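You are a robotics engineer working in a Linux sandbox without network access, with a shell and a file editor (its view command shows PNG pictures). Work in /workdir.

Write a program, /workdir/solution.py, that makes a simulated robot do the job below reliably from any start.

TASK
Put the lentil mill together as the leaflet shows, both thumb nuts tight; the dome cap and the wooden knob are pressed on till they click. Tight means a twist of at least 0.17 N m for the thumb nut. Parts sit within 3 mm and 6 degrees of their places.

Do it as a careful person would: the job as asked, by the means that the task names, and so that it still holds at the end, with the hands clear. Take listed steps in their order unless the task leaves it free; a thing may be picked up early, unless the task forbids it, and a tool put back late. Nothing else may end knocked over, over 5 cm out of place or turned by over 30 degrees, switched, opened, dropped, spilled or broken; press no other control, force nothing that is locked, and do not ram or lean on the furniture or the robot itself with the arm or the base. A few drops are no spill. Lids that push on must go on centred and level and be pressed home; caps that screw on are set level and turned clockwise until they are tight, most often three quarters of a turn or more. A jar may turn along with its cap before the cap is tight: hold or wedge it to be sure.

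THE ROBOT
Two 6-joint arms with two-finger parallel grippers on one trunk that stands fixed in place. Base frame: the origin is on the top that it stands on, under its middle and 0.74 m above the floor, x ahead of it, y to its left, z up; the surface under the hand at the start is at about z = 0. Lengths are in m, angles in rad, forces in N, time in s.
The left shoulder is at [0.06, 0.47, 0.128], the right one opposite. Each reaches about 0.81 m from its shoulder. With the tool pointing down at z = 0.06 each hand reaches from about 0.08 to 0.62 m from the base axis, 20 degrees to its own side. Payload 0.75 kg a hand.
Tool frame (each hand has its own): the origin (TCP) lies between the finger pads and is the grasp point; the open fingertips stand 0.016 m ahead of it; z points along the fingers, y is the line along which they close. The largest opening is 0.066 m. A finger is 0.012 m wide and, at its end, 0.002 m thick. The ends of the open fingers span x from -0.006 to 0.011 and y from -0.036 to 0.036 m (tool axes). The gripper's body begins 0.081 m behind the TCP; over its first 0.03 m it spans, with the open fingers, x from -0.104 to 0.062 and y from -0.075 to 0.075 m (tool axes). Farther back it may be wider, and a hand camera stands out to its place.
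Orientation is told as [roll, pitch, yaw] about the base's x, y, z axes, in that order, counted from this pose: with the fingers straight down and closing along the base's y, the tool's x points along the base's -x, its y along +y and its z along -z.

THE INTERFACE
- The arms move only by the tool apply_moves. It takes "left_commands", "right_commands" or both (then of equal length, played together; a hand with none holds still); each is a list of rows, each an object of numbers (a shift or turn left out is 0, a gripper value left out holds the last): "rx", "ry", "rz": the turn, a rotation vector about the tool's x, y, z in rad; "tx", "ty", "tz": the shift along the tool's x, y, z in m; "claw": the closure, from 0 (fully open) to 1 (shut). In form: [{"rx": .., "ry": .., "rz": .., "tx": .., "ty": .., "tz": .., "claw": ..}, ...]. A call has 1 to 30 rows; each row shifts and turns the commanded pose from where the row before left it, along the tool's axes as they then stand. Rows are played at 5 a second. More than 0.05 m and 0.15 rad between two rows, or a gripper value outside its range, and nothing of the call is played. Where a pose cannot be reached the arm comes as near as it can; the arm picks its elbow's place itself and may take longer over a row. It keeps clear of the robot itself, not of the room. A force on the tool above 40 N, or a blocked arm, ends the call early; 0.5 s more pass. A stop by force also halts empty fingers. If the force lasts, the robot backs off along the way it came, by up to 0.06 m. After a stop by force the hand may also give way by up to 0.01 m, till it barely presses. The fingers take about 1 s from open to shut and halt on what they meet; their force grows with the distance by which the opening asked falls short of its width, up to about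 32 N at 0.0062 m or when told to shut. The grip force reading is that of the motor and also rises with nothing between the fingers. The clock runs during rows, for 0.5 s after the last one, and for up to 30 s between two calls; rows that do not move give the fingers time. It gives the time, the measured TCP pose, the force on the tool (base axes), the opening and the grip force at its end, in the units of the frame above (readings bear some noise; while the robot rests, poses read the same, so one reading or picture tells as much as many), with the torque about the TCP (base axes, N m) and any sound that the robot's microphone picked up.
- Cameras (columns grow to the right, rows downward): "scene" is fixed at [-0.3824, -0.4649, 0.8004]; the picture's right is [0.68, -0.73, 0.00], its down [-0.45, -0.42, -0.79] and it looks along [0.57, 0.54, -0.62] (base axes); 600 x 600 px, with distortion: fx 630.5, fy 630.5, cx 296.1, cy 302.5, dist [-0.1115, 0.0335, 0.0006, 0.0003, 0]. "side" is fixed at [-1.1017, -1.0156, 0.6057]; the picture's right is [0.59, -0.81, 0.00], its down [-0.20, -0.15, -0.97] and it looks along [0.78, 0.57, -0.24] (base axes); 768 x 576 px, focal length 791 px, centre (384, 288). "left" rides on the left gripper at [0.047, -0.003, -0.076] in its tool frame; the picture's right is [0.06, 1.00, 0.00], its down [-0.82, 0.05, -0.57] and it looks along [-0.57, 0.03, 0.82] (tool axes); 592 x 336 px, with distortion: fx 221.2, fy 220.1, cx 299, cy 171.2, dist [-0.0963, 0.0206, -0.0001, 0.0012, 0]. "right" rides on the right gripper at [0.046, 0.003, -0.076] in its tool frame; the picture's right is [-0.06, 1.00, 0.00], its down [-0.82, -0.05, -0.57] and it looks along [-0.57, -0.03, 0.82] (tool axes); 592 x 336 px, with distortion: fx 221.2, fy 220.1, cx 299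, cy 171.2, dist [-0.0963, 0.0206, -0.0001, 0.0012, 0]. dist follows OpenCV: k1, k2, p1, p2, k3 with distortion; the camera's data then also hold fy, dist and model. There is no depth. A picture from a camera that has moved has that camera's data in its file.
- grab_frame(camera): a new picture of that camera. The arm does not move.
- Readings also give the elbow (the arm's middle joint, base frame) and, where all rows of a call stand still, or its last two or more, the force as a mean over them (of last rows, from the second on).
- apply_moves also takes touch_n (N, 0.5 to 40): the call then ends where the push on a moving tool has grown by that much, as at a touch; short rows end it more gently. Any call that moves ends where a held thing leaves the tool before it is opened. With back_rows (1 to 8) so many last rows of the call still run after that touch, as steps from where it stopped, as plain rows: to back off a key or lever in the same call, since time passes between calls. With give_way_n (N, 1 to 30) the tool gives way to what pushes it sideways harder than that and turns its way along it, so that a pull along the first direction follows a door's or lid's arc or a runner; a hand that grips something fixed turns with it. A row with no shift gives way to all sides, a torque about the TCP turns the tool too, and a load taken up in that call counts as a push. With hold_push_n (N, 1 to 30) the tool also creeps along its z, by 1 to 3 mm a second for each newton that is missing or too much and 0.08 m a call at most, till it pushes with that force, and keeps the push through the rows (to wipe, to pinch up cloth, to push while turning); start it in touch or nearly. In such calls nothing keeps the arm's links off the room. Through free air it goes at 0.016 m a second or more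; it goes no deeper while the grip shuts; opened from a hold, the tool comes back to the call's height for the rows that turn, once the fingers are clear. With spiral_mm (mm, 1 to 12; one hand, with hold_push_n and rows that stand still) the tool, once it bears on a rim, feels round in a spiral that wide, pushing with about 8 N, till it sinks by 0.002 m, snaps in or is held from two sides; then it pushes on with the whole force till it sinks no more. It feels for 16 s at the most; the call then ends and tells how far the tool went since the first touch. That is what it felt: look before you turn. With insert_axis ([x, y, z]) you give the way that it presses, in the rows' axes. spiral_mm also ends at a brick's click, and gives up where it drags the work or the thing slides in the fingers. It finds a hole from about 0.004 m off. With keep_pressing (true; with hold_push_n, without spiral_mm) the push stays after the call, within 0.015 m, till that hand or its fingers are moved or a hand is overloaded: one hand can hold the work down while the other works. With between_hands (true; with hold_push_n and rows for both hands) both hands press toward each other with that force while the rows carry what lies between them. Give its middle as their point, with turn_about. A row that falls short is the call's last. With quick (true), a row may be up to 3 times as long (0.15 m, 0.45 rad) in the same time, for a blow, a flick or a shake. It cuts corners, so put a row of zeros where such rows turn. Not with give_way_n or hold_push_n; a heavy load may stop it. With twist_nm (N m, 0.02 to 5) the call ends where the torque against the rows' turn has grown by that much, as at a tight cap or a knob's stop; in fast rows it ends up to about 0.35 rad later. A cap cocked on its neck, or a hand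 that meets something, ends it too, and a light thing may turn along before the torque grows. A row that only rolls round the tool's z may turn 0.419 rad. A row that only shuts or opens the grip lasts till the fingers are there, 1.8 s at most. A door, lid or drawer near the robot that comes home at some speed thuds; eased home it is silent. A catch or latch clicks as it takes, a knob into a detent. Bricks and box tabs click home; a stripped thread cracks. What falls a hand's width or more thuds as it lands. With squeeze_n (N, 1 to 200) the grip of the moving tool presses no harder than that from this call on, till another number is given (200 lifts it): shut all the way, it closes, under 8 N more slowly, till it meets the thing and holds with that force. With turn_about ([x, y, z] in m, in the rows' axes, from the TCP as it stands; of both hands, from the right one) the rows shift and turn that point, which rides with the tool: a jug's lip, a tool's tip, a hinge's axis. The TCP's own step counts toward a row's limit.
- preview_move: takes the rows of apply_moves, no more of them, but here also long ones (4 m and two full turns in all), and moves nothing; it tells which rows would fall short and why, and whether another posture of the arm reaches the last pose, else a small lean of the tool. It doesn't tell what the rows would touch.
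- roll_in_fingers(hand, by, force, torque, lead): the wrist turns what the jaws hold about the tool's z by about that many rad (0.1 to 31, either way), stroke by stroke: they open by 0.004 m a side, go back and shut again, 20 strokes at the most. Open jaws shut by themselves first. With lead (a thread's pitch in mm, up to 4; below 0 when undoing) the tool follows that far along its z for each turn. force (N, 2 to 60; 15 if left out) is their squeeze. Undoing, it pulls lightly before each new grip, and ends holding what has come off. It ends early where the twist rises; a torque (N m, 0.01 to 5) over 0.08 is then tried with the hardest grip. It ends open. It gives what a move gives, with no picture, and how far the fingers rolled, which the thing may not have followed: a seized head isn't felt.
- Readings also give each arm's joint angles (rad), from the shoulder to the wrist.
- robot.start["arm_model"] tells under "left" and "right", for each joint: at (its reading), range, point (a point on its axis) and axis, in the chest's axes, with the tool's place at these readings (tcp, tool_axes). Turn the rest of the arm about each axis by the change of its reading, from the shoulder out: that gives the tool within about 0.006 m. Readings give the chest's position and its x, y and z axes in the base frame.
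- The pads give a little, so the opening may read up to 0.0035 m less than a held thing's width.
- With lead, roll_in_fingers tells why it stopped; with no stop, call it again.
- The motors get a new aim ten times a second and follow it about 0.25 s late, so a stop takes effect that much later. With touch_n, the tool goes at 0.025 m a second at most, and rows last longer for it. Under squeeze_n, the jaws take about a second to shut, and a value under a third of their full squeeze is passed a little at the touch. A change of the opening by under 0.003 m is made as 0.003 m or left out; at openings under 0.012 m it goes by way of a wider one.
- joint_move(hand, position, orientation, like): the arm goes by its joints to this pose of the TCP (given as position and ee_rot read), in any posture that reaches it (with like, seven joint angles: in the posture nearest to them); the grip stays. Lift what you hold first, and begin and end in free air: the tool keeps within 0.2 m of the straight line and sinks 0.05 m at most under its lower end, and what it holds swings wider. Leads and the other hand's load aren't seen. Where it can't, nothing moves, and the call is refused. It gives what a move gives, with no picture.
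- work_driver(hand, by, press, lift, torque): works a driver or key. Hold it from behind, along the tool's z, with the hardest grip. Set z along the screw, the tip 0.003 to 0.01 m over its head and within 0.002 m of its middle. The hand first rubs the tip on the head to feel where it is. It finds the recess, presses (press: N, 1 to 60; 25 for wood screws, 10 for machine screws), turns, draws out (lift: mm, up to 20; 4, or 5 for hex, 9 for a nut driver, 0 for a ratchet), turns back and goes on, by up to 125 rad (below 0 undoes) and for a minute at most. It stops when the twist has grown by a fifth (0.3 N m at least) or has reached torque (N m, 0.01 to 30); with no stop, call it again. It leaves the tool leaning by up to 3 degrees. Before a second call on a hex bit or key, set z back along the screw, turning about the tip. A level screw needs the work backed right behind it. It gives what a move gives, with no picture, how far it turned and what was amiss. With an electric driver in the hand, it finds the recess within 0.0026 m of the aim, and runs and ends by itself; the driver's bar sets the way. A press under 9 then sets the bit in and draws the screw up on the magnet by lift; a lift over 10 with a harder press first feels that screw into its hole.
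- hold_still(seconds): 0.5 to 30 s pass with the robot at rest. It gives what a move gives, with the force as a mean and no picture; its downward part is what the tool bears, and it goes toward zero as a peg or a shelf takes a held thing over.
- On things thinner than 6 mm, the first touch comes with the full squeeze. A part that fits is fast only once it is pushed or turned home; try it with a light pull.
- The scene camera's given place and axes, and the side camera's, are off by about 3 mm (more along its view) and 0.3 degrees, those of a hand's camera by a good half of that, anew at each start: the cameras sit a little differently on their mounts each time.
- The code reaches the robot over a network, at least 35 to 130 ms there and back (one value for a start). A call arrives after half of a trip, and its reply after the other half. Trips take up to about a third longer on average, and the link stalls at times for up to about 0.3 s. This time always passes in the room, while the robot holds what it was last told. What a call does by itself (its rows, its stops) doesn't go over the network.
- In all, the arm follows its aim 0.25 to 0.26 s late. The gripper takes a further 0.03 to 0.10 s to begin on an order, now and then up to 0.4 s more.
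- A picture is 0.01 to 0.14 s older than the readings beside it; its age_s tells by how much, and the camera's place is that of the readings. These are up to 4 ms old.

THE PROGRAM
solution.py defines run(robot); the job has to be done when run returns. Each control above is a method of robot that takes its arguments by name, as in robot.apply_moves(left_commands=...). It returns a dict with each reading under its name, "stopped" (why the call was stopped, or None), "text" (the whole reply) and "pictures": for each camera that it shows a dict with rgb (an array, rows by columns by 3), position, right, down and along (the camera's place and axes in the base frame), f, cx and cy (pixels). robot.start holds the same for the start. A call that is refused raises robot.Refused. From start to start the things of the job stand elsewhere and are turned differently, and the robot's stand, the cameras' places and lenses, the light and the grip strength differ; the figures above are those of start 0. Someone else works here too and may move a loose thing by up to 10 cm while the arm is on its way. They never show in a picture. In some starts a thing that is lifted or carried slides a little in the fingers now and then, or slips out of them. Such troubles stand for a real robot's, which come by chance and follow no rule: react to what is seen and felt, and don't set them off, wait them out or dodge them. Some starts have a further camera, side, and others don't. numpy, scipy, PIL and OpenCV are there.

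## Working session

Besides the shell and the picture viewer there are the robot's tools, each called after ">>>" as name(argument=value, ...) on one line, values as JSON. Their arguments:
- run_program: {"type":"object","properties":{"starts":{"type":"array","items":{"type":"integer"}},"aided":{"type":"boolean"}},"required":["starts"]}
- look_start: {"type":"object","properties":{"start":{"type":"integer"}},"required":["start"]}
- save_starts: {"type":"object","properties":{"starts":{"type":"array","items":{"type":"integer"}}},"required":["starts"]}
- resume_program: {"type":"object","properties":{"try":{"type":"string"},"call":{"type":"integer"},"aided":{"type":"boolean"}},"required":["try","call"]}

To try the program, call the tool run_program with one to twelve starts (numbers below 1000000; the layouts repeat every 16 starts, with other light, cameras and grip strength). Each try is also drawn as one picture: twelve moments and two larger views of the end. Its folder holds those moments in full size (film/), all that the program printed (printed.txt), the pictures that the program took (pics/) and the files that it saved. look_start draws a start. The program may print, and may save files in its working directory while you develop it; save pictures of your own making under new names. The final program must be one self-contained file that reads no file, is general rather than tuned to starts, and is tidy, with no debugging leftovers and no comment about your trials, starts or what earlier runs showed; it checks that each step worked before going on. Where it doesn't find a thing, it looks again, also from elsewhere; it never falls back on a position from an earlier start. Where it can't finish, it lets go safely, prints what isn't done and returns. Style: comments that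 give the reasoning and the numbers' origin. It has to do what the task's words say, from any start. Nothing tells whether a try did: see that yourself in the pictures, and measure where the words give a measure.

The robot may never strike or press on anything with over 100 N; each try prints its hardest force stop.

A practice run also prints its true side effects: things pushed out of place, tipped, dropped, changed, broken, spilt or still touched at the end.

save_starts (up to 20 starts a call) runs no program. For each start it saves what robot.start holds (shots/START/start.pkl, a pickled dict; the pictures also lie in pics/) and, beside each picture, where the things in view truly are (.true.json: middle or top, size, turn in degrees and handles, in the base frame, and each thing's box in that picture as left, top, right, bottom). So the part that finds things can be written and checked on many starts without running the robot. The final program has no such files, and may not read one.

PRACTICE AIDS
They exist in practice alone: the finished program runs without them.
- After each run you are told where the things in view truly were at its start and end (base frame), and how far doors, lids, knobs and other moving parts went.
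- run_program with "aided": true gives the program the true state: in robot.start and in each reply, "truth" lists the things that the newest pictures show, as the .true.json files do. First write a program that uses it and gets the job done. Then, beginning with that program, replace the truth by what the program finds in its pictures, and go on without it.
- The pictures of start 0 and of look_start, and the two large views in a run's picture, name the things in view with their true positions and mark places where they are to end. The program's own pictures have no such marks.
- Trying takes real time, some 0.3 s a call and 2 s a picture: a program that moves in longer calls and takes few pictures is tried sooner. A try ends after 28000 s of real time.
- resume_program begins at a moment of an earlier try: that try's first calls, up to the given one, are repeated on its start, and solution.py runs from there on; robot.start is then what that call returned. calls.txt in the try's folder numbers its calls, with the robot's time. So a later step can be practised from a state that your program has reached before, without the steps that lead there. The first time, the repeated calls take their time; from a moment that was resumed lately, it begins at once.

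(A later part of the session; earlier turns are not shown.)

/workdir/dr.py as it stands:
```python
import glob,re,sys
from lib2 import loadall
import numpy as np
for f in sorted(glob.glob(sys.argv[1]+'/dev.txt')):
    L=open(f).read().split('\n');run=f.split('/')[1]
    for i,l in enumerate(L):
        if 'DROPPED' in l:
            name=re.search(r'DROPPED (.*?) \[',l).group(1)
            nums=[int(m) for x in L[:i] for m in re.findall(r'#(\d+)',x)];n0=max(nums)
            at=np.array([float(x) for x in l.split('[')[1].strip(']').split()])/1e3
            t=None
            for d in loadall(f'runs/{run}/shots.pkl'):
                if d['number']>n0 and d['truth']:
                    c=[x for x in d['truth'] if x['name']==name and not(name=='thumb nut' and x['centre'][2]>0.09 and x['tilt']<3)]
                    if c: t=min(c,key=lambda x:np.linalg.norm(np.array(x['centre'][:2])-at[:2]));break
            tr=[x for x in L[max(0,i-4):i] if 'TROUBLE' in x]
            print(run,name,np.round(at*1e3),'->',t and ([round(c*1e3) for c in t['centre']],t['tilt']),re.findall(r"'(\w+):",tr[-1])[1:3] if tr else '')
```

>>> run_program(starts=[69,70,71,72,73,74,75,76,77,78,79,80], aided=true)

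```text
start 69: the program ran to its end; ended at 1179 s after 654 calls; force stops 0; side effects: none; picture: runs/028_start69/film.png
truly, at the start (base frame, m): flour drawer middle [0.187, 0.189, 0.019], turned -106.0 degrees; spindle middle [0.404, -0.115, 0.059], turned -63.0 degrees; cone burr middle [0.438, 0.117, 0.01], turned 85.0 degrees; ring burr middle [0.097, 0.025, 0.01], turned -84.0 degrees; hopper middle [0.339, 0.375, 0.018], turned -124.0 degrees; spacer collar middle [0.249, -0.02, 0.005], turned 177.0 degrees; mill crank middle [0.293, -0.204, 0.013], turned 92.0 degrees; thumb nut middle [0.288, 0.225, 0.008], turned 163.0 degrees; thumb nut middle [0.195, -0.012, 0.008], turned -151.0 degrees; dome cap middle [0.527, -0.212, 0.007], turned 142.0 degrees; wooden knob middle [0.357, -0.213, 0.015], turned -6.0 degrees; spindle block middle [0.404, -0.115, 0.009], turned -63.0 degrees; red tape gun middle [0.364, -0.365, 0.029], turned 0.0 degrees; mill leaflet middle [0.62, 0.122, 0.133], turned -89.0 degrees
truly, at the end (base frame, m): flour drawer middle [0.326, 0.069, 0.027], turned -90.0 degrees; spindle middle [0.345, 0.069, 0.098], turned -89.0 degrees; cone burr middle [0.345, 0.069, 0.076], turned 1.0 degrees; ring burr middle [0.345, 0.07, 0.076], turned 90.0 degrees; hopper middle [0.345, 0.07, 0.104], turned -90.0 degrees; spacer collar middle [0.345, 0.069, 0.127], turned 132.0 degrees; mill crank middle [0.346, 0.037, 0.143], turned -89.0 degrees; thumb nut middle [0.345, 0.14, 0.098], turned 75.0 degrees; thumb nut middle [0.345, 0.0, 0.098], turned 116.0 degrees; dome cap middle [0.345, 0.069, 0.152], turned 12.0 degrees; wooden knob middle [0.346, 0.004, 0.154], turned 15.0 degrees; wheat box middle [0.382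, -0.491, 0.02], turned -92.0 degrees; red tape gun middle [0.364, -0.365, 0.029], turned 0.0 degrees; mung bean box middle [0.308, -0.491, 0.02], turned -88.0 degrees; cress seed box middle [0.456, -0.491, 0.02], turned -94.0 degrees; brown carton left wall middle [0.35, -0.645, 0.011], turned to 2.0 degrees (shut 90.0, open 0.0)
truly, parts that move: brown carton left wall turns from 90 (shut) to 0 (open) degrees: 2 at the start, 2 to 2 on the way, 2 at the end
Mishap with the ring burr: stopped in row 6 (left hand): the held thing left the tool
The mill is put together.

start 70: the program ran to its end; ended at 1244 s after 659 calls; force stops 0; side effects: none; picture: runs/028_start70/film.png
truly, at the start (base frame, m): flour drawer middle [0.188, 0.213, 0.019], turned 44.0 degrees; spindle middle [0.446, -0.087, 0.059], turned -110.0 degrees; cone burr middle [0.29, -0.204, 0.01], turned 121.0 degrees; ring burr middle [0.213, -0.078, 0.01], turned -31.0 degrees; hopper middle [0.457, 0.378, 0.018], turned -100.0 degrees; spacer collar middle [0.235, -0.195, 0.005], turned 108.0 degrees; mill crank middle [0.435, -0.242, 0.013], turned -90.0 degrees; thumb nut middle [0.191, 0.327, 0.008], turned 25.0 degrees; thumb nut middle [0.205, 0.008, 0.008], turned 106.0 degrees; dome cap middle [0.215, -0.152, 0.007], turned 60.0 degrees; wooden knob middle [0.451, 0.031, 0.015], turned 7.0 degrees; spindle block middle [0.446, -0.087, 0.009], turned -110.0 degrees; mill leaflet middle [0.616, 0.02, 0.133], turned -89.0 degrees; red tape gun middle [0.364, -0.365, 0.029], turned 0.0 degrees
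truly, at the end (base frame, m): flour drawer middle [0.326, 0.069, 0.027], turned -90.0 degrees; spindle middle [0.345, 0.071, 0.098], turned -90.0 degrees; cone burr middle [0.345, 0.07, 0.076], turned -180.0 degrees; ring burr middle [0.344, 0.07, 0.076], turned 90.0 degrees; hopper middle [0.346, 0.071, 0.104], turned -90.0 degrees; spacer collar middle [0.346, 0.071, 0.127], turned -39.0 degrees; mill crank middle [0.346, 0.039, 0.143], turned -90.0 degrees; thumb nut middle [0.345, 0.14, 0.098], turned -68.0 degrees; thumb nut middle [0.345, 0.0, 0.098], turned 48.0 degrees; dome cap middle [0.346, 0.071, 0.151], turned 90.0 degrees; wooden knob middle [0.346, 0.006, 0.155], turned -71.0 degrees; wheat box middle [0.382, -0.491, 0.02], turned -92.0 degrees; red tape gun middle [0.364, -0.365, 0.029], turned 0.0 degrees; mung bean box middle [0.308, -0.491, 0.02], turned -88.0 degrees; cress seed box middle [0.456, -0.491, 0.02], turned -94.0 degrees; red pepper tin middle [0.232, -0.491, 0.02], turned -90.0 degrees
truly, parts that move: brown carton left bottom flap turns from 90 (shut) to 0 (open) degrees: 0 at the start, 0 to 0 on the way, 0 at the end; brown carton left wall turns from 90 (shut) to 0 (open) degrees: 2 at the start, 2 to 2 on the way, 2 at the end
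Mishap with the mill crank: stopped in row 5 (left hand): the held thing left the tool
The mill is put together.

start 71: the program ran to its end; ended at 1275 s after 682 calls; force stops 0; side effects: none; picture: runs/028_start71/film.png
truly, at the start (base frame, m): flour drawer middle [0.208, 0.161, 0.019], turned -161.0 degrees; spindle middle [0.389, -0.097, 0.059], turned -123.0 degrees; cone burr middle [0.439, 0.088, 0.01], turned -171.0 degrees; ring burr middle [0.205, 0.034, 0.01], turned -83.0 degrees; hopper middle [0.342, 0.331, 0.018], turned -4.0 degrees; spacer collar middle [0.264, -0.253, 0.005], turned -138.0 degrees; mill crank middle [0.382, -0.239, 0.013], turned -29.0 degrees; thumb nut middle [0.324, 0.438, 0.008], turned -154.0 degrees; thumb nut middle [0.396, 0.225, 0.008], turned -39.0 degrees; dome cap middle [0.295, -0.113, 0.007], turned -172.0 degrees; wooden knob middle [0.052, -0.12, 0.015], turned -25.0 degrees; spindle block middle [0.389, -0.097, 0.009], turned -123.0 degrees; mill leaflet middle [0.604, 0.087, 0.133], turned -84.0 degrees; red tape gun middle [0.364, -0.365, 0.029], turned 0.0 degrees
truly, at the end (base frame, m): flour drawer middle [0.326, 0.069, 0.027], turned -90.0 degrees; spindle middle [0.345, 0.07, 0.098], turned -88.0 degrees; cone burr middle [0.345, 0.07, 0.076], turned 91.0 degrees; ring burr middle [0.346, 0.07, 0.076], turned 90.0 degrees; hopper middle [0.345, 0.069, 0.104], turned 90.0 degrees; spacer collar middle [0.345, 0.069, 0.127], turned 27.0 degrees; mill crank middle [0.345, 0.037, 0.143], turned -88.0 degrees; thumb nut middle [0.345, 0.0, 0.098], turned 73.0 degrees; thumb nut middle [0.345, 0.14, 0.098], turned -125.0 degrees; dome cap middle [0.345, 0.069, 0.151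], turned -171.0 degrees; wooden knob middle [0.347, 0.004, 0.155], turned -90.0 degrees; wheat box middle [0.382, -0.491, 0.02], turned -92.0 degrees; mung bean box middle [0.308, -0.491, 0.02], turned -88.0 degrees; red tape gun middle [0.364, -0.365, 0.029], turned 0.0 degrees; cress seed box middle [0.456, -0.491, 0.02], turned -94.0 degrees; red pepper tin middle [0.232, -0.491, 0.02], turned -90.0 degrees
Mishap with the wooden knob: the knob does not go onto its pin
The mill is put together.

start 72: the program ran to its end; ended at 1153 s after 654 calls; force stops 0; side effects: none; picture: runs/028_start72/film.png
truly, at the start (base frame, m): flour drawer middle [0.158, 0.227, 0.019], turned -49.0 degrees; spindle middle [0.307, -0.009, 0.059], turned -108.0 degrees; cone burr middle [0.454, 0.055, 0.01], turned -156.0 degrees; ring burr middle [0.449, 0.17, 0.01], turned 155.0 degrees; hopper middle [0.231, 0.397, 0.018], turned -133.0 degrees; spacer collar middle [0.412, -0.138, 0.005], turned -126.0 degrees; mill crank middle [0.207, -0.014, 0.013], turned -5.0 degrees; thumb nut middle [0.37, 0.372, 0.008], turned -115.0 degrees; thumb nut middle [0.478, 0.26, 0.008], turned -65.0 degrees; dome cap middle [0.206, -0.118, 0.007], turned -128.0 degrees; wooden knob middle [0.181, 0.122, 0.015], turned -169.0 degrees; mung bean box middle [0.308, -0.391, 0.02], turned -88.0 degrees; red pepper tin middle [0.232, -0.391, 0.02], turned -90.0 degrees; brown carton left bottom flap middle [0.258, -0.545, 0.011], turned to 0.0 degrees (shut 90.0, open 0.0); wheat box middle [0.382, -0.391, 0.02], turned -92.0 degrees; brown carton left wall middle [0.35, -0.545, 0.011], turned to 2.0 degrees (shut 90.0, open 0.0)
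truly, at the end (base frame, m): flour drawer middle [0.326, 0.171, 0.027], turned -90.0 degrees; spindle middle [0.345, 0.169, 0.098], turned 0.0 degrees; cone burr middle [0.345, 0.169, 0.076], turned -180.0 degrees; ring burr middle [0.344, 0.17, 0.076], turned 90.0 degrees; hopper middle [0.345, 0.169, 0.104], turned -90.0 degrees; spacer collar middle [0.345, 0.169, 0.128], turned -34.0 degrees; mill crank middle [0.346, 0.137, 0.143], turned -90.0 degrees; thumb nut middle [0.345, 0.24, 0.098], turned 146.0 degrees; thumb nut middle [0.345, 0.1, 0.098], turned -167.0 degrees; dome cap middle [0.346, 0.168, 0.152], turned -54.0 degrees; wooden knob middle [0.346, 0.103, 0.154], turned 144.0 degrees; wheat box middle [0.382, -0.391, 0.02], turned -92.0 degrees; mung bean box middle [0.308, -0.391, 0.02], turned -88.0 degrees; cress seed box middle [0.456, -0.391, 0.02], turned -94.0 degrees; brown carton left wall middle [0.35, -0.545, 0.011], turned to 2.0 degrees (shut 90.0, open 0.0); brown carton left top flap middle [0.442, -0.545, 0.011], turned to 0.0 degrees (shut 90.0, open 0.0)
truly, parts that move: brown carton left bottom flap turns from 90 (shut) to 0 (open) degrees: 0 at the start, 0 to 0 on the way, 0 at the end; brown carton left wall turns from 90 (shut) to 0 (open) degrees: 2 at the start, 2 to 2 on the way, 2 at the end; brown carton left top flap turns from 90 (shut) to 0 (open) degrees: 0 at the start, 0 to 0 on the way, 0 at the end
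Mishap with the ring burr: stopped in row 6 (left hand): the held thing left the tool
The mill is put together.

start 73: the program ran to its end; ended at 1114 s after 486 calls; force stops 0; side effects: none; picture: runs/028_start73/film.png
truly, at the start (base frame, m): flour drawer middle [0.202, 0.224, 0.019], turned 104.0 degrees; spindle middle [0.404, -0.074, 0.059], turned -89.0 degrees; cone burr middle [0.23, 0.103, 0.01], turned 110.0 degrees; ring burr middle [0.304, -0.121, 0.01], turned 14.0 degrees; hopper middle [0.302, 0.425, 0.018], turned 176.0 degrees; spacer collar middle [0.401, -0.219, 0.005], turned -65.0 degrees; mill crank middle [0.403, -0.141, 0.013], turned -23.0 degrees; thumb nut middle [0.379, 0.242, 0.008], turned 34.0 degrees; thumb nut middle [0.207, 0.021, 0.008], turned 124.0 degrees; dome cap middle [0.233, -0.243, 0.007], turned 128.0 degrees; wooden knob middle [0.221, -0.062, 0.015], turned 76.0 degrees; mung bean box middle [0.308, -0.491, 0.02], turned -88.0 degrees; red pepper tin middle [0.232, -0.491, 0.02], turned -90.0 degrees; wheat box middle [0.382, -0.491, 0.02], turned -92.0 degrees; red tape gun middle [0.364, -0.365, 0.029], turned 0.0 degrees; cress seed box middle [0.456, -0.491, 0.02], turned -94.0 degrees
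truly, at the end (base frame, m): flour drawer middle [0.326, 0.069, 0.027], turned -90.0 degrees; spindle middle [0.308, 0.111, 0.072], turned 105.0 degrees; cone burr middle [0.239, 0.002, 0.01], turned 120.0 degrees; ring burr middle [0.304, -0.121, 0.01], turned 14.0 degrees; hopper middle [0.302, 0.425, 0.018], turned 176.0 degrees; spacer collar middle [0.401, -0.219, 0.005], turned -65.0 degrees; mill crank middle [0.403, -0.141, 0.013], turned -23.0 degrees; thumb nut middle [0.379, 0.242, 0.008], turned 34.0 degrees; thumb nut middle [0.259, -0.04, 0.008], turned 63.0 degrees; dome cap middle [0.233, -0.243, 0.007], turned 128.0 degrees; wooden knob middle [0.221, -0.062, 0.015], turned 76.0 degrees; wheat box middle [0.382, -0.491, 0.02], turned -92.0 degrees; red tape gun middle [0.364, -0.365, 0.029], turned 0.0 degrees; mung bean box middle [0.308, -0.491, 0.02], turned -88.0 degrees; cress seed box middle [0.456, -0.491, 0.02], turned -94.0 degrees; red pepper tin middle [0.232, -0.491, 0.02], turned -90.0 degrees
Mishap with the spindle: the spindle does not go all the way down
Mishap with the spindle: the spindle is not on the mill
Mishap with the spindle: the spindle is not to be found
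Mishap with the spindle: the spindle is not to be found
Mishap with the spindle: the spindle is not to be found
Giving up: too many mishaps with the spindle
Not fitted: spindle, cone burr, ring burr, hopper, thumb nut, thumb nut, spacer collar, mill crank, dome cap, wooden knob

start 74: the program ran to its end; ended at 1187 s after 627 calls; force stops 0; side effects: none; picture: runs/028_start74/film.png
truly, at the start (base frame, m): flour drawer middle [0.168, 0.179, 0.019], turned -7.0 degrees; spindle middle [0.386, -0.073, 0.059], turned -89.0 degrees; cone burr middle [0.389, -0.145, 0.01], turned -136.0 degrees; ring burr middle [0.132, -0.056, 0.01], turned 162.0 degrees; hopper middle [0.327, 0.391, 0.018], turned -39.0 degrees; spacer collar middle [0.376, 0.25, 0.005], turned -157.0 degrees; mill crank middle [0.189, -0.161, 0.013], turned 137.0 degrees; thumb nut middle [0.272, -0.114, 0.008], turned -144.0 degrees; thumb nut middle [0.261, 0.036, 0.008], turned 21.0 degrees; dome cap middle [0.219, 0.045, 0.007], turned 160.0 degrees; wooden knob middle [0.27, -0.025, 0.015], turned 165.0 degrees; spindle block middle [0.386, -0.073, 0.009], turned -89.0 degrees; mill leaflet middle [0.617, 0.153, 0.133], turned -90.0 degrees; red tape gun middle [0.364, -0.365, 0.029], turned 0.0 degrees
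truly, at the end (base frame, m): flour drawer middle [0.326, 0.07, 0.027], turned -91.0 degrees; spindle middle [0.345, 0.07, 0.098], turned -88.0 degrees; cone burr middle [0.345, 0.069, 0.076], turned -179.0 degrees; ring burr middle [0.345, 0.07, 0.076], turned -91.0 degrees; hopper middle [0.345, 0.069, 0.104], turned -90.0 degrees; spacer collar middle [0.376, 0.25, 0.005], turned -157.0 degrees; mill crank middle [0.189, -0.161, 0.013], turned 137.0 degrees; thumb nut middle [0.189, 0.04, 0.011], turned -3.0 degrees; thumb nut middle [0.345, 0.14, 0.098], turned -69.0 degrees; dome cap middle [0.206, -0.023, 0.007], turned -170.0 degrees; wooden knob middle [0.168, 0.101, 0.015], turned -103.0 degrees; wheat box middle [0.382, -0.491, 0.02], turned -92.0 degrees; mung bean box middle [0.308, -0.491, 0.02], turned -88.0 degrees; red tape gun middle [0.364, -0.365, 0.029], turned 0.0 degrees; cress seed box middle [0.456, -0.491, 0.02], turned -94.0 degrees; red pepper tin middle [0.232, -0.491, 0.02], turned -90.0 degrees
truly, parts that move: brown carton left wall turns from 90 (shut) to 0 (open) degrees: 2 at the start, 2 to 2 on the way, 2 at the end; brown carton front bottom flap turns from 90 (shut) to 0 (open) degrees: 0 at the start, 0 to 0 on the way, 0 at the end
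Mishap with the flour drawer: stopped in row 6 (left hand): the held thing left the tool
Mishap with the thumb nut: stopped in row 22 (right hand): the held thing left the tool
Mishap with the thumb nut: no grip suits the thumb nut
Mishap with the thumb nut: no grip suits the thumb nut
Mishap with the thumb nut: no grip suits the thumb nut
Mishap with the thumb nut: no grip suits the thumb nut
Mishap with the thumb nut: no grip suits the thumb nut
Mishap with the thumb nut: no grip suits the thumb nut
Mishap with the thumb nut: no grip suits the thumb nut
Mishap with the thumb nut: a pose is out of reach
Mishap with the thumb nut: a pose is out of reach
Mishap with the thumb nut: a pose is out of reach
Mishap with the thumb nut: a pose is out of reach
Mishap with the thumb nut: a pose is out of reach
Mishap with the thumb nut: a pose is out of reach
Mishap with the thumb nut: a pose is out of reach
Giving up: too many mishaps with the thumb nut
On withdrawing: a pose is out of reach
Not fitted: thumb nut, spacer collar, mill crank, dome cap, wooden knob

start 75: the program ran to its end; ended at 1253 s after 710 calls; force stops 0; side effects: none; picture: runs/028_start75/film.png
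truly, at the start (base frame, m): flour drawer middle [0.411, 0.22, 0.019], turned -30.0 degrees; spindle middle [0.349, -0.132, 0.059], turned -79.0 degrees; cone burr middle [0.199, -0.013, 0.01], turned -105.0 degrees; ring burr middle [0.167, -0.123, 0.01], turned 51.0 degrees; hopper middle [0.401, 0.391, 0.018], turned 121.0 degrees; spacer collar middle [0.251, 0.03, 0.005], turned 78.0 degrees; mill crank middle [0.276, -0.261, 0.013], turned 7.0 degrees; thumb nut middle [0.269, -0.086, 0.008], turned -122.0 degrees; thumb nut middle [0.227, 0.151, 0.008], turned 166.0 degrees; dome cap middle [0.396, -0.242, 0.007], turned 4.0 degrees; wooden knob middle [0.419, -0.172, 0.015], turned 151.0 degrees; spindle block middle [0.349, -0.132, 0.009], turned -79.0 degrees; mill leaflet middle [0.585, 0.06, 0.133], turned -92.0 degrees; red tape gun middle [0.364, -0.365, 0.029], turned 0.0 degrees
truly, at the end (base frame, m): flour drawer middle [0.326, 0.07, 0.027], turned -91.0 degrees; spindle middle [0.346, 0.07, 0.098], turned -90.0 degrees; cone burr middle [0.345, 0.07, 0.076], turned 0.0 degrees; ring burr middle [0.345, 0.07, 0.076], turned 90.0 degrees; hopper middle [0.346, 0.07, 0.104], turned 90.0 degrees; spacer collar middle [0.346, 0.07, 0.127], turned 18.0 degrees; mill crank middle [0.346, 0.039, 0.143], turned -90.0 degrees; thumb nut middle [0.345, 0.0, 0.098], turned -115.0 degrees; thumb nut middle [0.345, 0.14, 0.098], turned 75.0 degrees; dome cap middle [0.346, 0.07, 0.151], turned 170.0 degrees; wooden knob middle [0.347, 0.006, 0.155], turned -79.0 degrees; wheat box middle [0.382, -0.491, 0.02], turned -92.0 degrees; red tape gun middle [0.364, -0.365, 0.029], turned 0.0 degrees; mung bean box middle [0.308, -0.491, 0.02], turned -88.0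 degrees; cress seed box middle [0.456, -0.491, 0.02], turned -94.0 degrees; red pepper tin middle [0.232, -0.491, 0.02], turned -90.0 degrees
truly, parts that move: brown carton left wall turns from 90 (shut) to 0 (open) degrees: 2 at the start, 2 to 2 on the way, 2 at the end; brown carton left bottom flap turns from 90 (shut) to 0 (open) degrees: 0 at the start, 0 to 0 on the way, 0 at the end
The mill is put together.

start 76: the program ran to its end; ended at 1295 s after 700 calls; force stops 0; side effects: none; picture: runs/028_start76/film.png
truly, at the start (base frame, m): flour drawer middle [0.154, 0.159, 0.019], turned -102.0 degrees; spindle middle [0.367, -0.077, 0.059], turned -89.0 degrees; cone burr middle [0.462, -0.251, 0.01], turned -24.0 degrees; ring burr middle [0.352, -0.155, 0.01], turned 4.0 degrees; hopper middle [0.237, 0.38, 0.018], turned 124.0 degrees; spacer collar middle [0.45, -0.159, 0.005], turned 113.0 degrees; mill crank middle [0.262, -0.094, 0.013], turned -52.0 degrees; thumb nut middle [0.235, 0.02, 0.008], turned -88.0 degrees; thumb nut middle [0.471, 0.38, 0.008], turned 80.0 degrees; dome cap middle [0.095, 0.003, 0.007], turned -28.0 degrees; wooden knob middle [0.082, -0.143, 0.015], turned 160.0 degrees; spindle block middle [0.367, -0.077, 0.009], turned -89.0 degrees; mill leaflet middle [0.594, 0.085, 0.133], turned -94.0 degrees; red tape gun middle [0.364, -0.365, 0.029], turned 0.0 degrees
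truly, at the end (base frame, m): flour drawer middle [0.326, 0.07, 0.027], turned -90.0 degrees; spindle middle [0.345, 0.07, 0.098], turned -89.0 degrees; cone burr middle [0.345, 0.07, 0.076], turned -89.0 degrees; ring burr middle [0.345, 0.07, 0.076], turned -90.0 degrees; hopper middle [0.345, 0.069, 0.104], turned 90.0 degrees; spacer collar middle [0.345, 0.069, 0.127], turned -50.0 degrees; mill crank middle [0.346, 0.038, 0.143], turned -89.0 degrees; thumb nut middle [0.345, 0.0, 0.098], turned -70.0 degrees; thumb nut middle [0.345, 0.14, 0.098], turned 0.0 degrees; dome cap middle [0.345, 0.069, 0.151], turned 45.0 degrees; wooden knob middle [0.347, 0.004, 0.155], turned -137.0 degrees; wheat box middle [0.382, -0.491, 0.02], turned -92.0 degrees; red tape gun middle [0.364, -0.365, 0.029], turned 0.0 degrees; mung bean box middle [0.308, -0.491, 0.02], turned -88.0 degrees; cress seed box middle [0.456, -0.491, 0.02], turned -94.0 degrees; brown carton left wall middle [0.35, -0.645, 0.011], turned to 2.0 degrees (shut 90.0, open 0.0)
truly, parts that move: brown carton left wall turns from 90 (shut) to 0 (open) degrees: 2 at the start, 2 to 2 on the way, 2 at the end; brown carton left top flap turns from 90 (shut) to 0 (open) degrees: 0 at the start, 0 to 0 on the way, 0 at the end
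The mill is put together.

start 77: the program ran to its end; ended at 1275 s after 706 calls; force stops 0; side effects: none; picture: runs/028_start77/film.png
truly, at the start (base frame, m): flour drawer middle [0.207, 0.171, 0.019], turned -62.0 degrees; spindle middle [0.463, -0.079, 0.059], turned -57.0 degrees; cone burr middle [0.416, -0.168, 0.01], turned -68.0 degrees; ring burr middle [0.234, 0.005, 0.01], turned 119.0 degrees; hopper middle [0.265, 0.299, 0.018], turned 9.0 degrees; spacer collar middle [0.155, -0.102, 0.005], turned -14.0 degrees; mill crank middle [0.337, -0.099, 0.013], turned 123.0 degrees; thumb nut middle [0.461, 0.373, 0.008], turned -56.0 degrees; thumb nut middle [0.49, 0.043, 0.008], turned 156.0 degrees; dome cap middle [0.265, -0.093, 0.007], turned -36.0 degrees; wooden knob middle [0.468, -0.154, 0.015], turned 17.0 degrees; spindle block middle [0.463, -0.079, 0.009], turned -57.0 degrees; mill leaflet middle [0.625, 0.099, 0.133], turned -88.0 degrees; red tape gun middle [0.364, -0.365, 0.029], turned 0.0 degrees; mung bean box middle [0.308, -0.491, 0.02], turned -88.0 degrees
truly, at the end (base frame, m): flour drawer middle [0.326, 0.07, 0.027], turned -90.0 degrees; spindle middle [0.345, 0.069, 0.098], turned -89.0 degrees; cone burr middle [0.345, 0.069, 0.076], turned -179.0 degrees; ring burr middle [0.346, 0.07, 0.076], turned -90.0 degrees; hopper middle [0.346, 0.069, 0.104], turned 90.0 degrees; spacer collar middle [0.346, 0.069, 0.128], turned 126.0 degrees; mill crank middle [0.346, 0.037, 0.143], turned -90.0 degrees; thumb nut middle [0.345, 0.0, 0.098], turned -176.0 degrees; thumb nut middle [0.345, 0.14, 0.098], turned -123.0 degrees; dome cap middle [0.346, 0.068, 0.152], turned -6.0 degrees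; wooden knob middle [0.346, 0.003, 0.154], turned 106.0 degrees; wheat box middle [0.382, -0.491, 0.02], turned -92.0 degrees; mung bean box middle [0.308, -0.491, 0.02], turned -88.0 degrees; red tape gun middle [0.364, -0.365, 0.029], turned 0.0 degrees; cress seed box middle [0.456, -0.491, 0.02], turned -94.0 degrees; red pepper tin middle [0.232, -0.491, 0.02], turned -90.0 degrees
truly, parts that move: brown carton left wall turns from 90 (shut) to 0 (open) degrees: 2 at the start, 2 to 2 on the way, 2 at the end
Mishap with the flour drawer: the ring burr is not where it was
The mill is put together.

start 78: the program ran to its end; ended at 885 s after 442 calls; force stops 0; side effects: none; picture: runs/028_start78/film.png
truly, at the start (base frame, m): flour drawer middle [0.203, 0.27, 0.019], turned -90.0 degrees; spindle middle [0.463, -0.051, 0.059], turned -117.0 degrees; cone burr middle [0.223, -0.061, 0.01], turned 110.0 degrees; ring burr middle [0.2, 0.075, 0.01], turned -94.0 degrees; hopper middle [0.235, 0.433, 0.018], turned 85.0 degrees; spacer collar middle [0.228, 0.169, 0.005], turned 51.0 degrees; mill crank middle [0.526, -0.17, 0.013], turned -148.0 degrees; thumb nut middle [0.331, 0.279, 0.008], turned 68.0 degrees; thumb nut middle [0.417, 0.387, 0.008], turned 79.0 degrees; dome cap middle [0.196, -0.163, 0.007], turned -5.0 degrees; wooden knob middle [0.272, -0.215, 0.015], turned -91.0 degrees; spindle block middle [0.463, -0.051, 0.009], turned -117.0 degrees; red tape gun middle [0.364, -0.315, 0.029], turned 0.0 degrees; mill leaflet middle [0.621, 0.153, 0.133], turned -87.0 degrees
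truly, at the end (base frame, m): flour drawer middle [0.326, 0.12, 0.027], turned -90.0 degrees; spindle middle [0.345, 0.12, 0.098], turned -90.0 degrees; cone burr middle [0.192, 0.126, 0.013], turned -127.0 degrees; ring burr middle [0.215, 0.022, 0.01], turned 180.0 degrees; hopper middle [0.235, 0.433, 0.018], turned 85.0 degrees; spacer collar middle [0.297, -0.041, 0.005], turned -7.0 degrees; mill crank middle [0.526, -0.17, 0.013], turned -148.0 degrees; thumb nut middle [0.331, 0.279, 0.008], turned 68.0 degrees; thumb nut middle [0.417, 0.387, 0.008], turned 79.0 degrees; dome cap middle [0.196, -0.163, 0.007], turned -5.0 degrees; wooden knob middle [0.272, -0.215, 0.015], turned -91.0 degrees; wheat box middle [0.382, -0.441, 0.02], turned -92.0 degrees; mung bean box middle [0.308, -0.441, 0.02], turned -88.0 degrees; cress seed box middle [0.456, -0.441, 0.02], turned -94.0 degrees; red tape gun middle [0.364, -0.315, 0.029], turned 0.0 degrees; red pepper tin middle [0.232, -0.441, 0.02], turned -90.0 degrees
Mishap with the cone burr: stopped in row 7 (left hand): the held thing left the tool
Mishap with the cone burr: a pose is out of reach
Mishap with the cone burr: the cone burr is not where it was
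Mishap with the cone burr: no grip suits the cone burr
Mishap with the cone burr: no grip suits the cone burr
Mishap with the cone burr: no grip suits the cone burr
Giving up: too many mishaps with the cone burr
Not fitted: cone burr, ring burr, hopper, thumb nut, thumb nut, spacer collar, mill crank, dome cap, wooden knob

start 79: the program ran to its end; ended at 562 s after 299 calls; force stops 0; side effects: none; picture: runs/028_start79/film.png
truly, at the start (base frame, m): flour drawer middle [0.21, 0.224, 0.019], turned 2.0 degrees; spindle middle [0.395, -0.07, 0.059], turned -86.0 degrees; cone burr middle [0.375, 0.238, 0.01], turned 65.0 degrees; ring burr middle [0.089, -0.069, 0.01], turned 1.0 degrees; hopper middle [0.273, 0.387, 0.018], turned -97.0 degrees; spacer collar middle [0.167, 0.073, 0.005], turned 146.0 degrees; mill crank middle [0.376, -0.219, 0.013], turned -143.0 degrees; thumb nut middle [0.44, 0.353, 0.008], turned -31.0 degrees; thumb nut middle [0.17, 0.135, 0.008], turned -49.0 degrees; dome cap middle [0.542, -0.194, 0.007], turned 44.0 degrees; wooden knob middle [0.309, -0.148, 0.015], turned -154.0 degrees; spindle block middle [0.395, -0.07, 0.009], turned -86.0 degrees; mill leaflet middle [0.595, 0.098, 0.133], turned -87.0 degrees; red tape gun middle [0.364, -0.365, 0.029], turned 0.0 degrees
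truly, at the end (base frame, m): flour drawer middle [0.326, 0.07, 0.027], turned -90.0 degrees; spindle middle [0.345, 0.07, 0.098], turned -88.0 degrees; cone burr middle [0.345, 0.07, 0.076], turned 92.0 degrees; ring burr middle [0.089, -0.069, 0.01], turned 1.0 degrees; hopper middle [0.273, 0.387, 0.018], turned -97.0 degrees; spacer collar middle [0.216, -0.039, 0.005], turned 115.0 degrees; mill crank middle [0.376, -0.219, 0.013], turned -143.0 degrees; thumb nut middle [0.44, 0.353, 0.008], turned -31.0 degrees; thumb nut middle [0.17, 0.135, 0.008], turned -49.0 degrees; dome cap middle [0.542, -0.194, 0.007], turned 44.0 degrees; wooden knob middle [0.309, -0.148, 0.015], turned -154.0 degrees; wheat box middle [0.382, -0.491, 0.02], turned -92.0 degrees; mung bean box middle [0.308, -0.491, 0.02], turned -88.0 degrees; red tape gun middle [0.364, -0.365, 0.029], turned 0.0 degrees; cress seed box middle [0.456, -0.491, 0.02], turned -94.0 degrees; red pepper tin middle [0.232, -0.491, 0.02], turned -90.0 degrees
Mishap with the flour drawer: stopped in row 5 (left hand): the held thing left the tool
Mishap with the cone burr: the cone burr does not go all the way down
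Mishap with the cone burr: no grip suits the cone burr where it is
Mishap with the cone burr: no grip suits the cone burr where it is
Mishap with the cone burr: no grip suits the cone burr where it is
Mishap with the cone burr: no grip suits the cone burr where it is
Mishap with the cone burr: no grip suits the cone burr where it is
Mishap with the cone burr: no grip suits the cone burr where it is
Mishap with the cone burr: no grip suits the cone burr where it is
Mishap with the cone burr: no grip suits the cone burr where it is
Mishap with the cone burr: no grip suits the cone burr where it is
Mishap with the cone burr: no grip suits the cone burr where it is
Mishap with the cone burr: no grip suits the cone burr where it is
Mishap with the cone burr: no grip suits the cone burr where it is
Mishap with the cone burr: no grip suits the cone burr where it is
Mishap with the cone burr: no grip suits the cone burr where it is
Mishap with the cone burr: no grip suits the cone burr where it is
Mishap with the cone burr: no grip suits the cone burr where it is
Mishap with the cone burr: no grip suits the cone burr where it is
Mishap with the cone burr: no grip suits the cone burr where it is
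Mishap with the cone burr: no grip suits the cone burr where it is
Mishap with the cone burr: no grip suits the cone burr where it is
Mishap with the cone burr: no grip suits the cone burr where it is
Mishap with the cone burr: no grip suits the cone burr where it is
Giving up: too many mishaps with the cone burr
Not fitted: cone burr, ring burr, hopper, thumb nut, thumb nut, spacer collar, mill crank, dome cap, wooden knob

start 80: the program ran to its end; ended at 1174 s after 647 calls; force stops 0; side effects: none; picture: runs/028_start80/film.png
truly, at the start (base frame, m): flour drawer middle [0.232, 0.301, 0.019], turned 39.0 degrees; spindle middle [0.405, -0.025, 0.059], turned -88.0 degrees; cone burr middle [0.136, -0.068, 0.01], turned 87.0 degrees; ring burr middle [0.275, -0.045, 0.01], turned 70.0 degrees; hopper middle [0.475, 0.406, 0.018], turned -176.0 degrees; spacer collar middle [0.122, -0.147, 0.005], turned 171.0 degrees; mill crank middle [0.164, 0.097, 0.013], turned 18.0 degrees; thumb nut middle [0.208, 0.186, 0.008], turned -146.0 degrees; thumb nut middle [0.363, 0.484, 0.008], turned 163.0 degrees; dome cap middle [0.396, -0.205, 0.007], turned -145.0 degrees; wooden knob middle [0.357, -0.094, 0.015], turned -97.0 degrees; mung bean box middle [0.308, -0.441, 0.02], turned -88.0 degrees; red pepper tin middle [0.232, -0.441, 0.02], turned -90.0 degrees; wheat box middle [0.382, -0.441, 0.02], turned -92.0 degrees; brown carton left bottom flap middle [0.258, -0.595, 0.011], turned to 0.0 degrees (shut 90.0, open 0.0); brown carton left wall middle [0.35, -0.595, 0.011], turned to 2.0 degrees (shut 90.0, open 0.0)
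truly, at the end (base frame, m): flour drawer middle [0.326, 0.119, 0.027], turned -90.0 degrees; spindle middle [0.345, 0.12, 0.098], turned -88.0 degrees; cone burr middle [0.344, 0.12, 0.076], turned 1.0 degrees; ring burr middle [0.345, 0.12, 0.076], turned 90.0 degrees; hopper middle [0.345, 0.121, 0.104], turned -90.0 degrees; spacer collar middle [0.345, 0.12, 0.127], turned 171.0 degrees; mill crank middle [0.345, 0.089, 0.143], turned -89.0 degrees; thumb nut middle [0.345, 0.19, 0.098], turned 128.0 degrees; thumb nut middle [0.345, 0.05, 0.098], turned 74.0 degrees; dome cap middle [0.344, 0.12, 0.151], turned 37.0 degrees; wooden knob middle [0.346, 0.055, 0.155], turned 96.0 degrees; wheat box middle [0.382, -0.441, 0.02], turned -92.0 degrees; mung bean box middle [0.308, -0.441, 0.02], turned -88.0 degrees; cress seed box middle [0.456, -0.441, 0.02], turned -94.0 degrees; red tape gun middle [0.364, -0.315, 0.029], turned 0.0 degrees; brown carton left wall middle [0.35, -0.595, 0.011], turned to 2.0 degrees (shut 90.0, open 0.0)
truly, parts that move: brown carton left bottom flap turns from 90 (shut) to 0 (open) degrees: 0 at the start, 0 to 0 on the way, 0 at the end; brown carton left wall turns from 90 (shut) to 0 (open) degrees: 2 at the start, 2 to 2 on the way, 2 at the end
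The mill is put together.
```

```bash
cd /workdir; export PYTHONPATH=/workdir:$PYTHONPATH OPENBLAS_NUM_THREADS=1; python3 dr.py 'runs/028*'; grep -h "home" runs/028*/dev.txt | awk '{printf "%s ",$2}'; echo; echo == 73; sed -n '/STEP spindle/,/not on the mill/p' runs/028_start73/dev.txt | grep -v -E "tour|search|CHECK" | cut -c1-210;  echo == 79; sed -n '/STEP cone/,/no grip/p' runs/028_start79/dev.txt | grep -v -E "tour|search|CHECK" | cut -c1-210
```

```text
028_start69 ring burr [98. 23. 28.] -> ([97, 24, 10], 0) ['fetch', 'take']
028_start70 mill crank [208.  57.  29.] -> ([179, 41, 13], 0) ['fetch', 'take']
028_start72 ring burr [443. 180.  27.] -> ([447, 172, 10], 0) ['fetch', 'take']
028_start74 flour drawer [160. 112.  34.] -> ([176, 157, 19], 0) ['slide_in', 'travel']
028_start74 thumb nut [223.  43.  35.] -> ([268, 36, 8], 180) ['fetch', 'shift']
028_start78 cone burr [332.  66. 187.] -> ([289, -126, 13], 110) ['lower', 'travel']
028_start79 flour drawer [204.  69.  25.] -> ([234, 92, 22], 5) ['slide_in', 'glide']
-37.383 0.281 -39.64 0.364 -41.691 0.289 -40.952 0.067 -39.242 0.369 -41.504 -0.419 -41.644 -0.172 -39.875 0.388 -40.871 0.034 -38.665 0.308 -41.408 -0.386 -40.741 0.446 
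== 73
STEP spindle loose 1 267.4
  plan spindle 1.777 [array([-28.6, -57.9]), array([-28.6, -60.3])]
   #37 loose 0.62 327 [406.  -75.2  17.1] 90  T[404, -74, 59] -89 0
   arrive [-0.  -1.4  2.1] [-1.   1.4 -0.7]
   arrive [-0.8  0.4 -2.7] [-0.5  0.6  0.1]
   arrive [ 0.3 -0.3 -0.1] [-2.3 -4.4 -0.1]
   opening 8.9 10.0 33.1
   #38 held 0.62 330 [406.3 -75.   17.1] 91 [  1.3  -1.2  -0.6  -0.6   0.8 -13.5] T[405, -73, 59] -89 1
ROUND spindle held 2 284.2
   #39 held 0.62 329 [346.5  64.9  94.8] 89 [ 0.1  0.1 -0.1 -0.7  0.4  4.3] T[345, 66, 137] -90 1
   #39 aim 0.78 414 [ 0.4  0.1  0.2  1.5 -0.6 -1.3] 
   #40 held 0.64 329 [346.5  68.   68.5] 89 [ 0.1  0.  -0.1 -0.1  1.3  1. ] T[345, 69, 110] -90 1
   #40 aim 0.73 416 [ 0.5  0.3  0.5  1.1 -0.9 -0.3] 
   settle 0 [ 1.2 -2.3  3.4]
   settle 1 [ 0.4  1.8 -1.9]
   settle 2 [ 1.2 -0.8  1.3]
   settle 3 [-0.3  0.9 -0. ]
   over [ 0.5 -1.2 15.  -3.5 -6.7 -4.7]
   dipped [ 1.9 -1.6 11.5 -3.4 -2.7  0.5] [-0.5  1.5  5.5] 
   felt  since the first touch: [-0.0009, 0.0017, -0.003]
   wiggle 0 [  1.4  -0.4   8.5 -12.3 -11.9 -16.1] [-1.9  2.6  4.9]
   sunk -3.0 [  4.8  -4.1   8.3 -24.2 -14.1  10.1] [-0.8 -0.8 12.1] 
   SLID 0.437
   #41 held 0.61 341 [350.9  65.7  68.2] 91 [ 1.  -0.1 -3.9 -1.9 60.5 -9.4] T[350, 66, 110] -87 2
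TROUBLE the spindle does not go all the way down ['advance:2652', 'seat_part:2585', 'slide_down:2198']
ROUND spindle perched 3 326.7
   #42 loose 0.23 345 [347.4  69.5  57.1] 89 [  1.2   1.2   1.   -5.4   3.2 -19.5] T[308, 111, 72] 105 94
TROUBLE the spindle is not on the mill ['advance:2663', 'take_up_again:2611']
== 79
STEP cone burr loose 1 510.8
  plan cone burr 2.0 [array([  0., -55.]), array([  0. , -30.3])]
   #68 loose 0.66 153 [377.1 238.6   0.6] 65  T[375, 238, 10] 65 0
   #69 loose 0.65 156 [377.  238.6   0.8] 65  T[375, 238, 10] 65 0
   arrive [0.4 0.1 0.8] [ 0.3 -3.   6.6]
   opening 27.8 28.3 32.7
   #70 held 0.64 119 [376.6 238.2   0.9] 65 [ 0.8 -0.5  0.2 -0.4 -0.1  6.4] T[375, 237, 10] 65 0
ROUND cone burr held 2 523.8
   #71 held 0.65 119 [350.6  71.9 170.7] 90 [ 0.  -0.  -0.   0.1 -0.6 -4.3] T[347, 71, 179] 90 1
   #71 aim 0.65 618 [-0.1  0.1  0.2  0.  -0.  -0.5] 
   #72 held 0.61 119 [349.2  70.4 153.7] 90 [-0.   0.   0.1 -0.3  0.5 -0.9] T[346, 70, 162] 90 0
   #72 aim 0.68 540 [ 0.1  0.2  0.2 -0.1  0.5 -0.1] 
   settle 0 [ 0.8 -0.1  1.1]
   settle 1 [ 1.1 -1.5  2.8]
   settle 2 [ 0.9 -0.8 -1. ]
   settle 3 [-1.4  1.   0.2]
   over [  1.1  -0.6  88.8 -17.  -16.    3.5]
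   dipped [ 0.8 -0.2 71.  15.8  7.   3.3] [-3.9  4.9 -2.3] 
   sunk 61.3 [ 0.5 -0.5 56.9 11.6  6.   2.9] [ 4.5 -6.3  1.8] 
   sunk 11.0 [ 0.4 -0.3 12.7 -1.5 -6.   2.7] [ 0.9 -1.3  3. ] 
   sunk -3.0 [-0.3 -0.4  3.4 -0.9 -5.4  1.4] [ 2.  -3.8 12.1] 
   #73 held 0.54 95 [348.3  70.   69. ] 90 [ 0.8 -0.   0.7 -0.3 -1.5 -9.3] T[346, 69, 76] 92 0
TROUBLE the cone burr does not go all the way down ['advance:2652', 'seat_part:2585', 'slide_down:2198']
ROUND cone burr perched 3 554.9
TROUBLE no grip suits the cone burr where it is ['advance:2663', 'take_up_again:2603']
```

```bash
cd /workdir; echo == 78; sed -n '/STEP cone/,$p' runs/028_start78/dev.txt | grep -v -E "tour|search|CHECK|arrive" | cut -c1-230 | head -75
```

```text
== 78
STEP cone burr loose 1 324.6
  plan cone burr 1.976 [array([  0. , -54.1]), array([  0., -75.])]
   #42 loose 0.61 156 [225.  -60.6   0.7] 20  T[223, -61, 10] 110 0
   opening 27.9 28.3 33.0
   #43 held 0.6 118 [224.6 -60.6   1.1] 21 [ 0.1  0.4  0.2  0.1  0.6 -2.2] T[222, -61, 10] 110 0
ROUND cone burr held 2 336.5
   !! heard: thud | stopped in row 7 (left hand): the held thing left the tool; the commanded pose is now the measured one
TROUBLE stopped in row 7 (left hand): the held thing left the tool; the commanded pose is now the measured one ['advance:2652', 'lower:2153', 'travel:1390', 'swing:1076', 'play:1043']
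ROUND cone burr held 3 340.0
   DROPPED cone burr [331.5  66.  186.6]
found 3 ring(219,22)0.70/0.4 hopper(239,433)0.70/0.4 crank(554,-154)0.70/0.4 collar(299,-39)0.76/1.5 nut(420,387)0.70/0.4 nut(334,279)0.70/0.4 cap(197,-161)0.70/0.4 knob(273,-214)0.69/0.9 cone(299,-127)0.61/1.7^107
ROUND cone burr loose 4 367.7
  shift cone burr right 0 1.015 [205.  111.3]
   #47 loose 0.7 149 [ 299.9 -127.7   18.1] -171  T[289, -126, 13] -68 110
ROUND cone burr loose 5 372.7
  shift cone burr right 0 1.476 [167.8  96.6]
   #48 loose 0.59 72 [ 301.1 -124.9   16.7] -169  T[289, -126, 13] -68 110
   opening 27.9 28.3 33.1
   SLID 0.6
   #49 held 0.73 104 [ 300.  -125.4   17.3] -168 [  0.6   0.4  -0.4   0.1  19.6 -10.5] T[289, -123, 13] -72 110
   SLID 0.669
   #50 held 0.82 44 [168.   95.2  42.5] 179 [ -0.    0.3   0.2  -0.1 -50.2  10.6] T[156, 99, 41] -114 94
   set down [ 0.6 -0.4 -1.  -6.  -5.2 -1.4]
ROUND cone burr missing 6 402.1
found 3 hopper(239,433)0.70/0.4 crank(554,-154)0.70/0.4 ring(219,22)0.68/0.6 nut(420,387)0.70/0.4 nut(334,279)0.70/0.4 cap(197,-161)0.70/0.4 knob(273,-214)0.70/0.4 collar(299,-39)0.70/0.5 cone(166,97)0.55/1.9^90
ROUND cone burr loose 7 429.3
  shift cone burr left 0 2.169 [155.  148.7]
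   #54 loose 0.66 149 [166.3  97.6  14.2] -176  T[155, 101, 14] -120 90
TROUBLE a pose is out of reach ['advance:2661', 'fetch:2574', 'shift:2529', 'take:2049', 'glide:1089', 'line:1082', 'need:1020']
ROUND cone burr loose 8 435.4
  shift cone burr left 0 0.854 [156.   92.8]
   #55 loose 0.58 142 [166.   97.1  15. ] -175  T[155, 101, 14] -120 90
   opening 27.9 28.3 33.3
   #56 held 0.61 114 [165.8  96.8  15.1] -176 [-0.1  0.3  0.3 -0.  -0.   8.7] T[154, 101, 14] -119 90
   #57 held 0.72 113 [155.   95.7  39. ] 91 [-0.1  0.1  0.1 -0.  -1.7 -5.3] T[158, 103, 39] 146 90
   set down [ -1.5  -0.7  -0.5  -3.4   0.5 -11.2]
ROUND cone burr missing 9 464.4
found 5 hopper(239,433)0.70/0.4 crank(554,-154)0.70/0.4 ring(219,22)0.65/1.6 collar(299,-39)0.70/0.5 nut(420,387)0.70/0.4 nut(334,279)0.70/0.4 knob(273,-214)0.70/0.4 cone(159,99)0.69/2.6^113 cap(197,-161)0.68/0.5
ROUND cone burr loose 10 494.2
  shift cone burr left 0 0.036 [205.  111.3]
   #63 loose 0.83 132 [159.1  98.5  17.7] 79  T[162, 106, 13] 174 110
   #64 loose 0.74 132 [159.7  98.3  18.2] 92  T[162, 106, 13] 174 110
ROUND cone burr loose 11 503.1
  shift cone burr left 0 0.255 [200.9 111.6]
   #65 loose 0.76 132 [159.5  98.5  18.3] 103  T[162, 106, 13] 174 110
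   #66 loose 0.75 131 [159.6  98.4  18.3] 137  T[162, 106, 13] 174 110
ROUND cone burr loose 12 508.7
  shift cone burr left 0 0.631 [205.  111.3]
   #67 loose 0.8 132 [159.4  98.5  18.2] 158  T[162, 106, 13] 174 110
ROUND cone burr loose 13 512.2
  shift cone burr left 0 0.806 [205.  111.3]
   #68 loose 0.82 131 [159.4  98.4  18.5] -178  T[162, 106, 13] 174 110
   #69 loose 0.73 68 [160.1  98.7  18. ] -112  T[162, 106, 13] 174 110
   opening 27.6 28.3 33.2
   #70 held 0.49 88 [158.7  98.9  17.1] 158 [-0.2  0.4  1.1 -0.  -0.4 -0.1] T[161, 106, 13] 174 110
   #71 held 0.55 88 [203.  113.2  39. ] -150 [-0.2  0.   0.3  0.  -1.5 -3.4] T[196, 122, 39] -152 89
   set down [ 0.4 -1.5 -0.8 -4.4 -2.8 -1.2]
ROUND cone burr missing 14 540.3
found 2 hopper(239,433)0.70/0.4 crank(554,-154)0.70/0.4 ring(219,22)0.67/0.6 nut(420,387)0.70/0.4 cap(197,-161)0.70/0.4 knob(273,-214)0.70/0.4 nut(334,279)0.70/0.5 collar(299,-39)0.70/0.5 cone(46,28)0.47/0.6^124
ROUND cone burr loose 15 552.3
  shift cone burr left 0 1.728 [195.  128.7]
   #74 loose 0.26 149 [35.9 14.7 20.1] 86  T[194, 126, 13] -112 110
TROUBLE the cone burr is not where it was ['advance:2661', 'fetch:2574', 'shift:2529', 'take:2042']
ROUND cone burr missing 16 562.2
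found 4 hopper(239,433)0.70/0.4 crank(554,-154)0.70/0.4 ring(218,22)0.68/2.0 collar(299,-39)0.72/0.8 nut(420,387)0.70/0.4 nut(334,279)0.70/0.4 knob(273,-214)0.68/0.5 cap(197,-161)0.66/0.6 cone(34,-19)0.50/0.1^115
ROUND cone burr loose 17 593.8
TROUBLE no grip suits the cone burr ['advance:2661', 'fetch:2576', 'free:2556']
ROUND cone burr missing 18 593.8
found 3 hopper(239,433)0.70/0.4 crank(554,-154)0.70/0.4 ring(218,22)0.68/1.6 collar(299,-39)0.72/0.8 nut(420,387)0.70/0.4 nut(334,279)0.70/0.4 knob(273,-214)0.70/0.5 cap(197,-161)0.66/0.6 cone(35,-18)0.50/0.1^116
ROUND cone burr loose 19 615.5
TROUBLE no grip suits the cone burr ['advance:2661', 'fetch:2576', 'free:2556']
ROUND cone burr missing 20 615.5
found 2 hopper(239,433)0.70/0.4 crank(554,-154)0.70/0.4 ring(218,22)0.68/1.3 collar(299,-39)0.71/0.8 nut(420,387)0.70/0.4 nut(334,279)0.70/0.4 knob(273,-214)0.69/0.5 cap(197,-161)0.66/0.6 cone(35,-18)0.48/0.1^116
ROUND cone burr loose 21 628.4
TROUBLE no grip suits the cone burr ['advance:2661', 'fetch:2576', 'free:2556']
```

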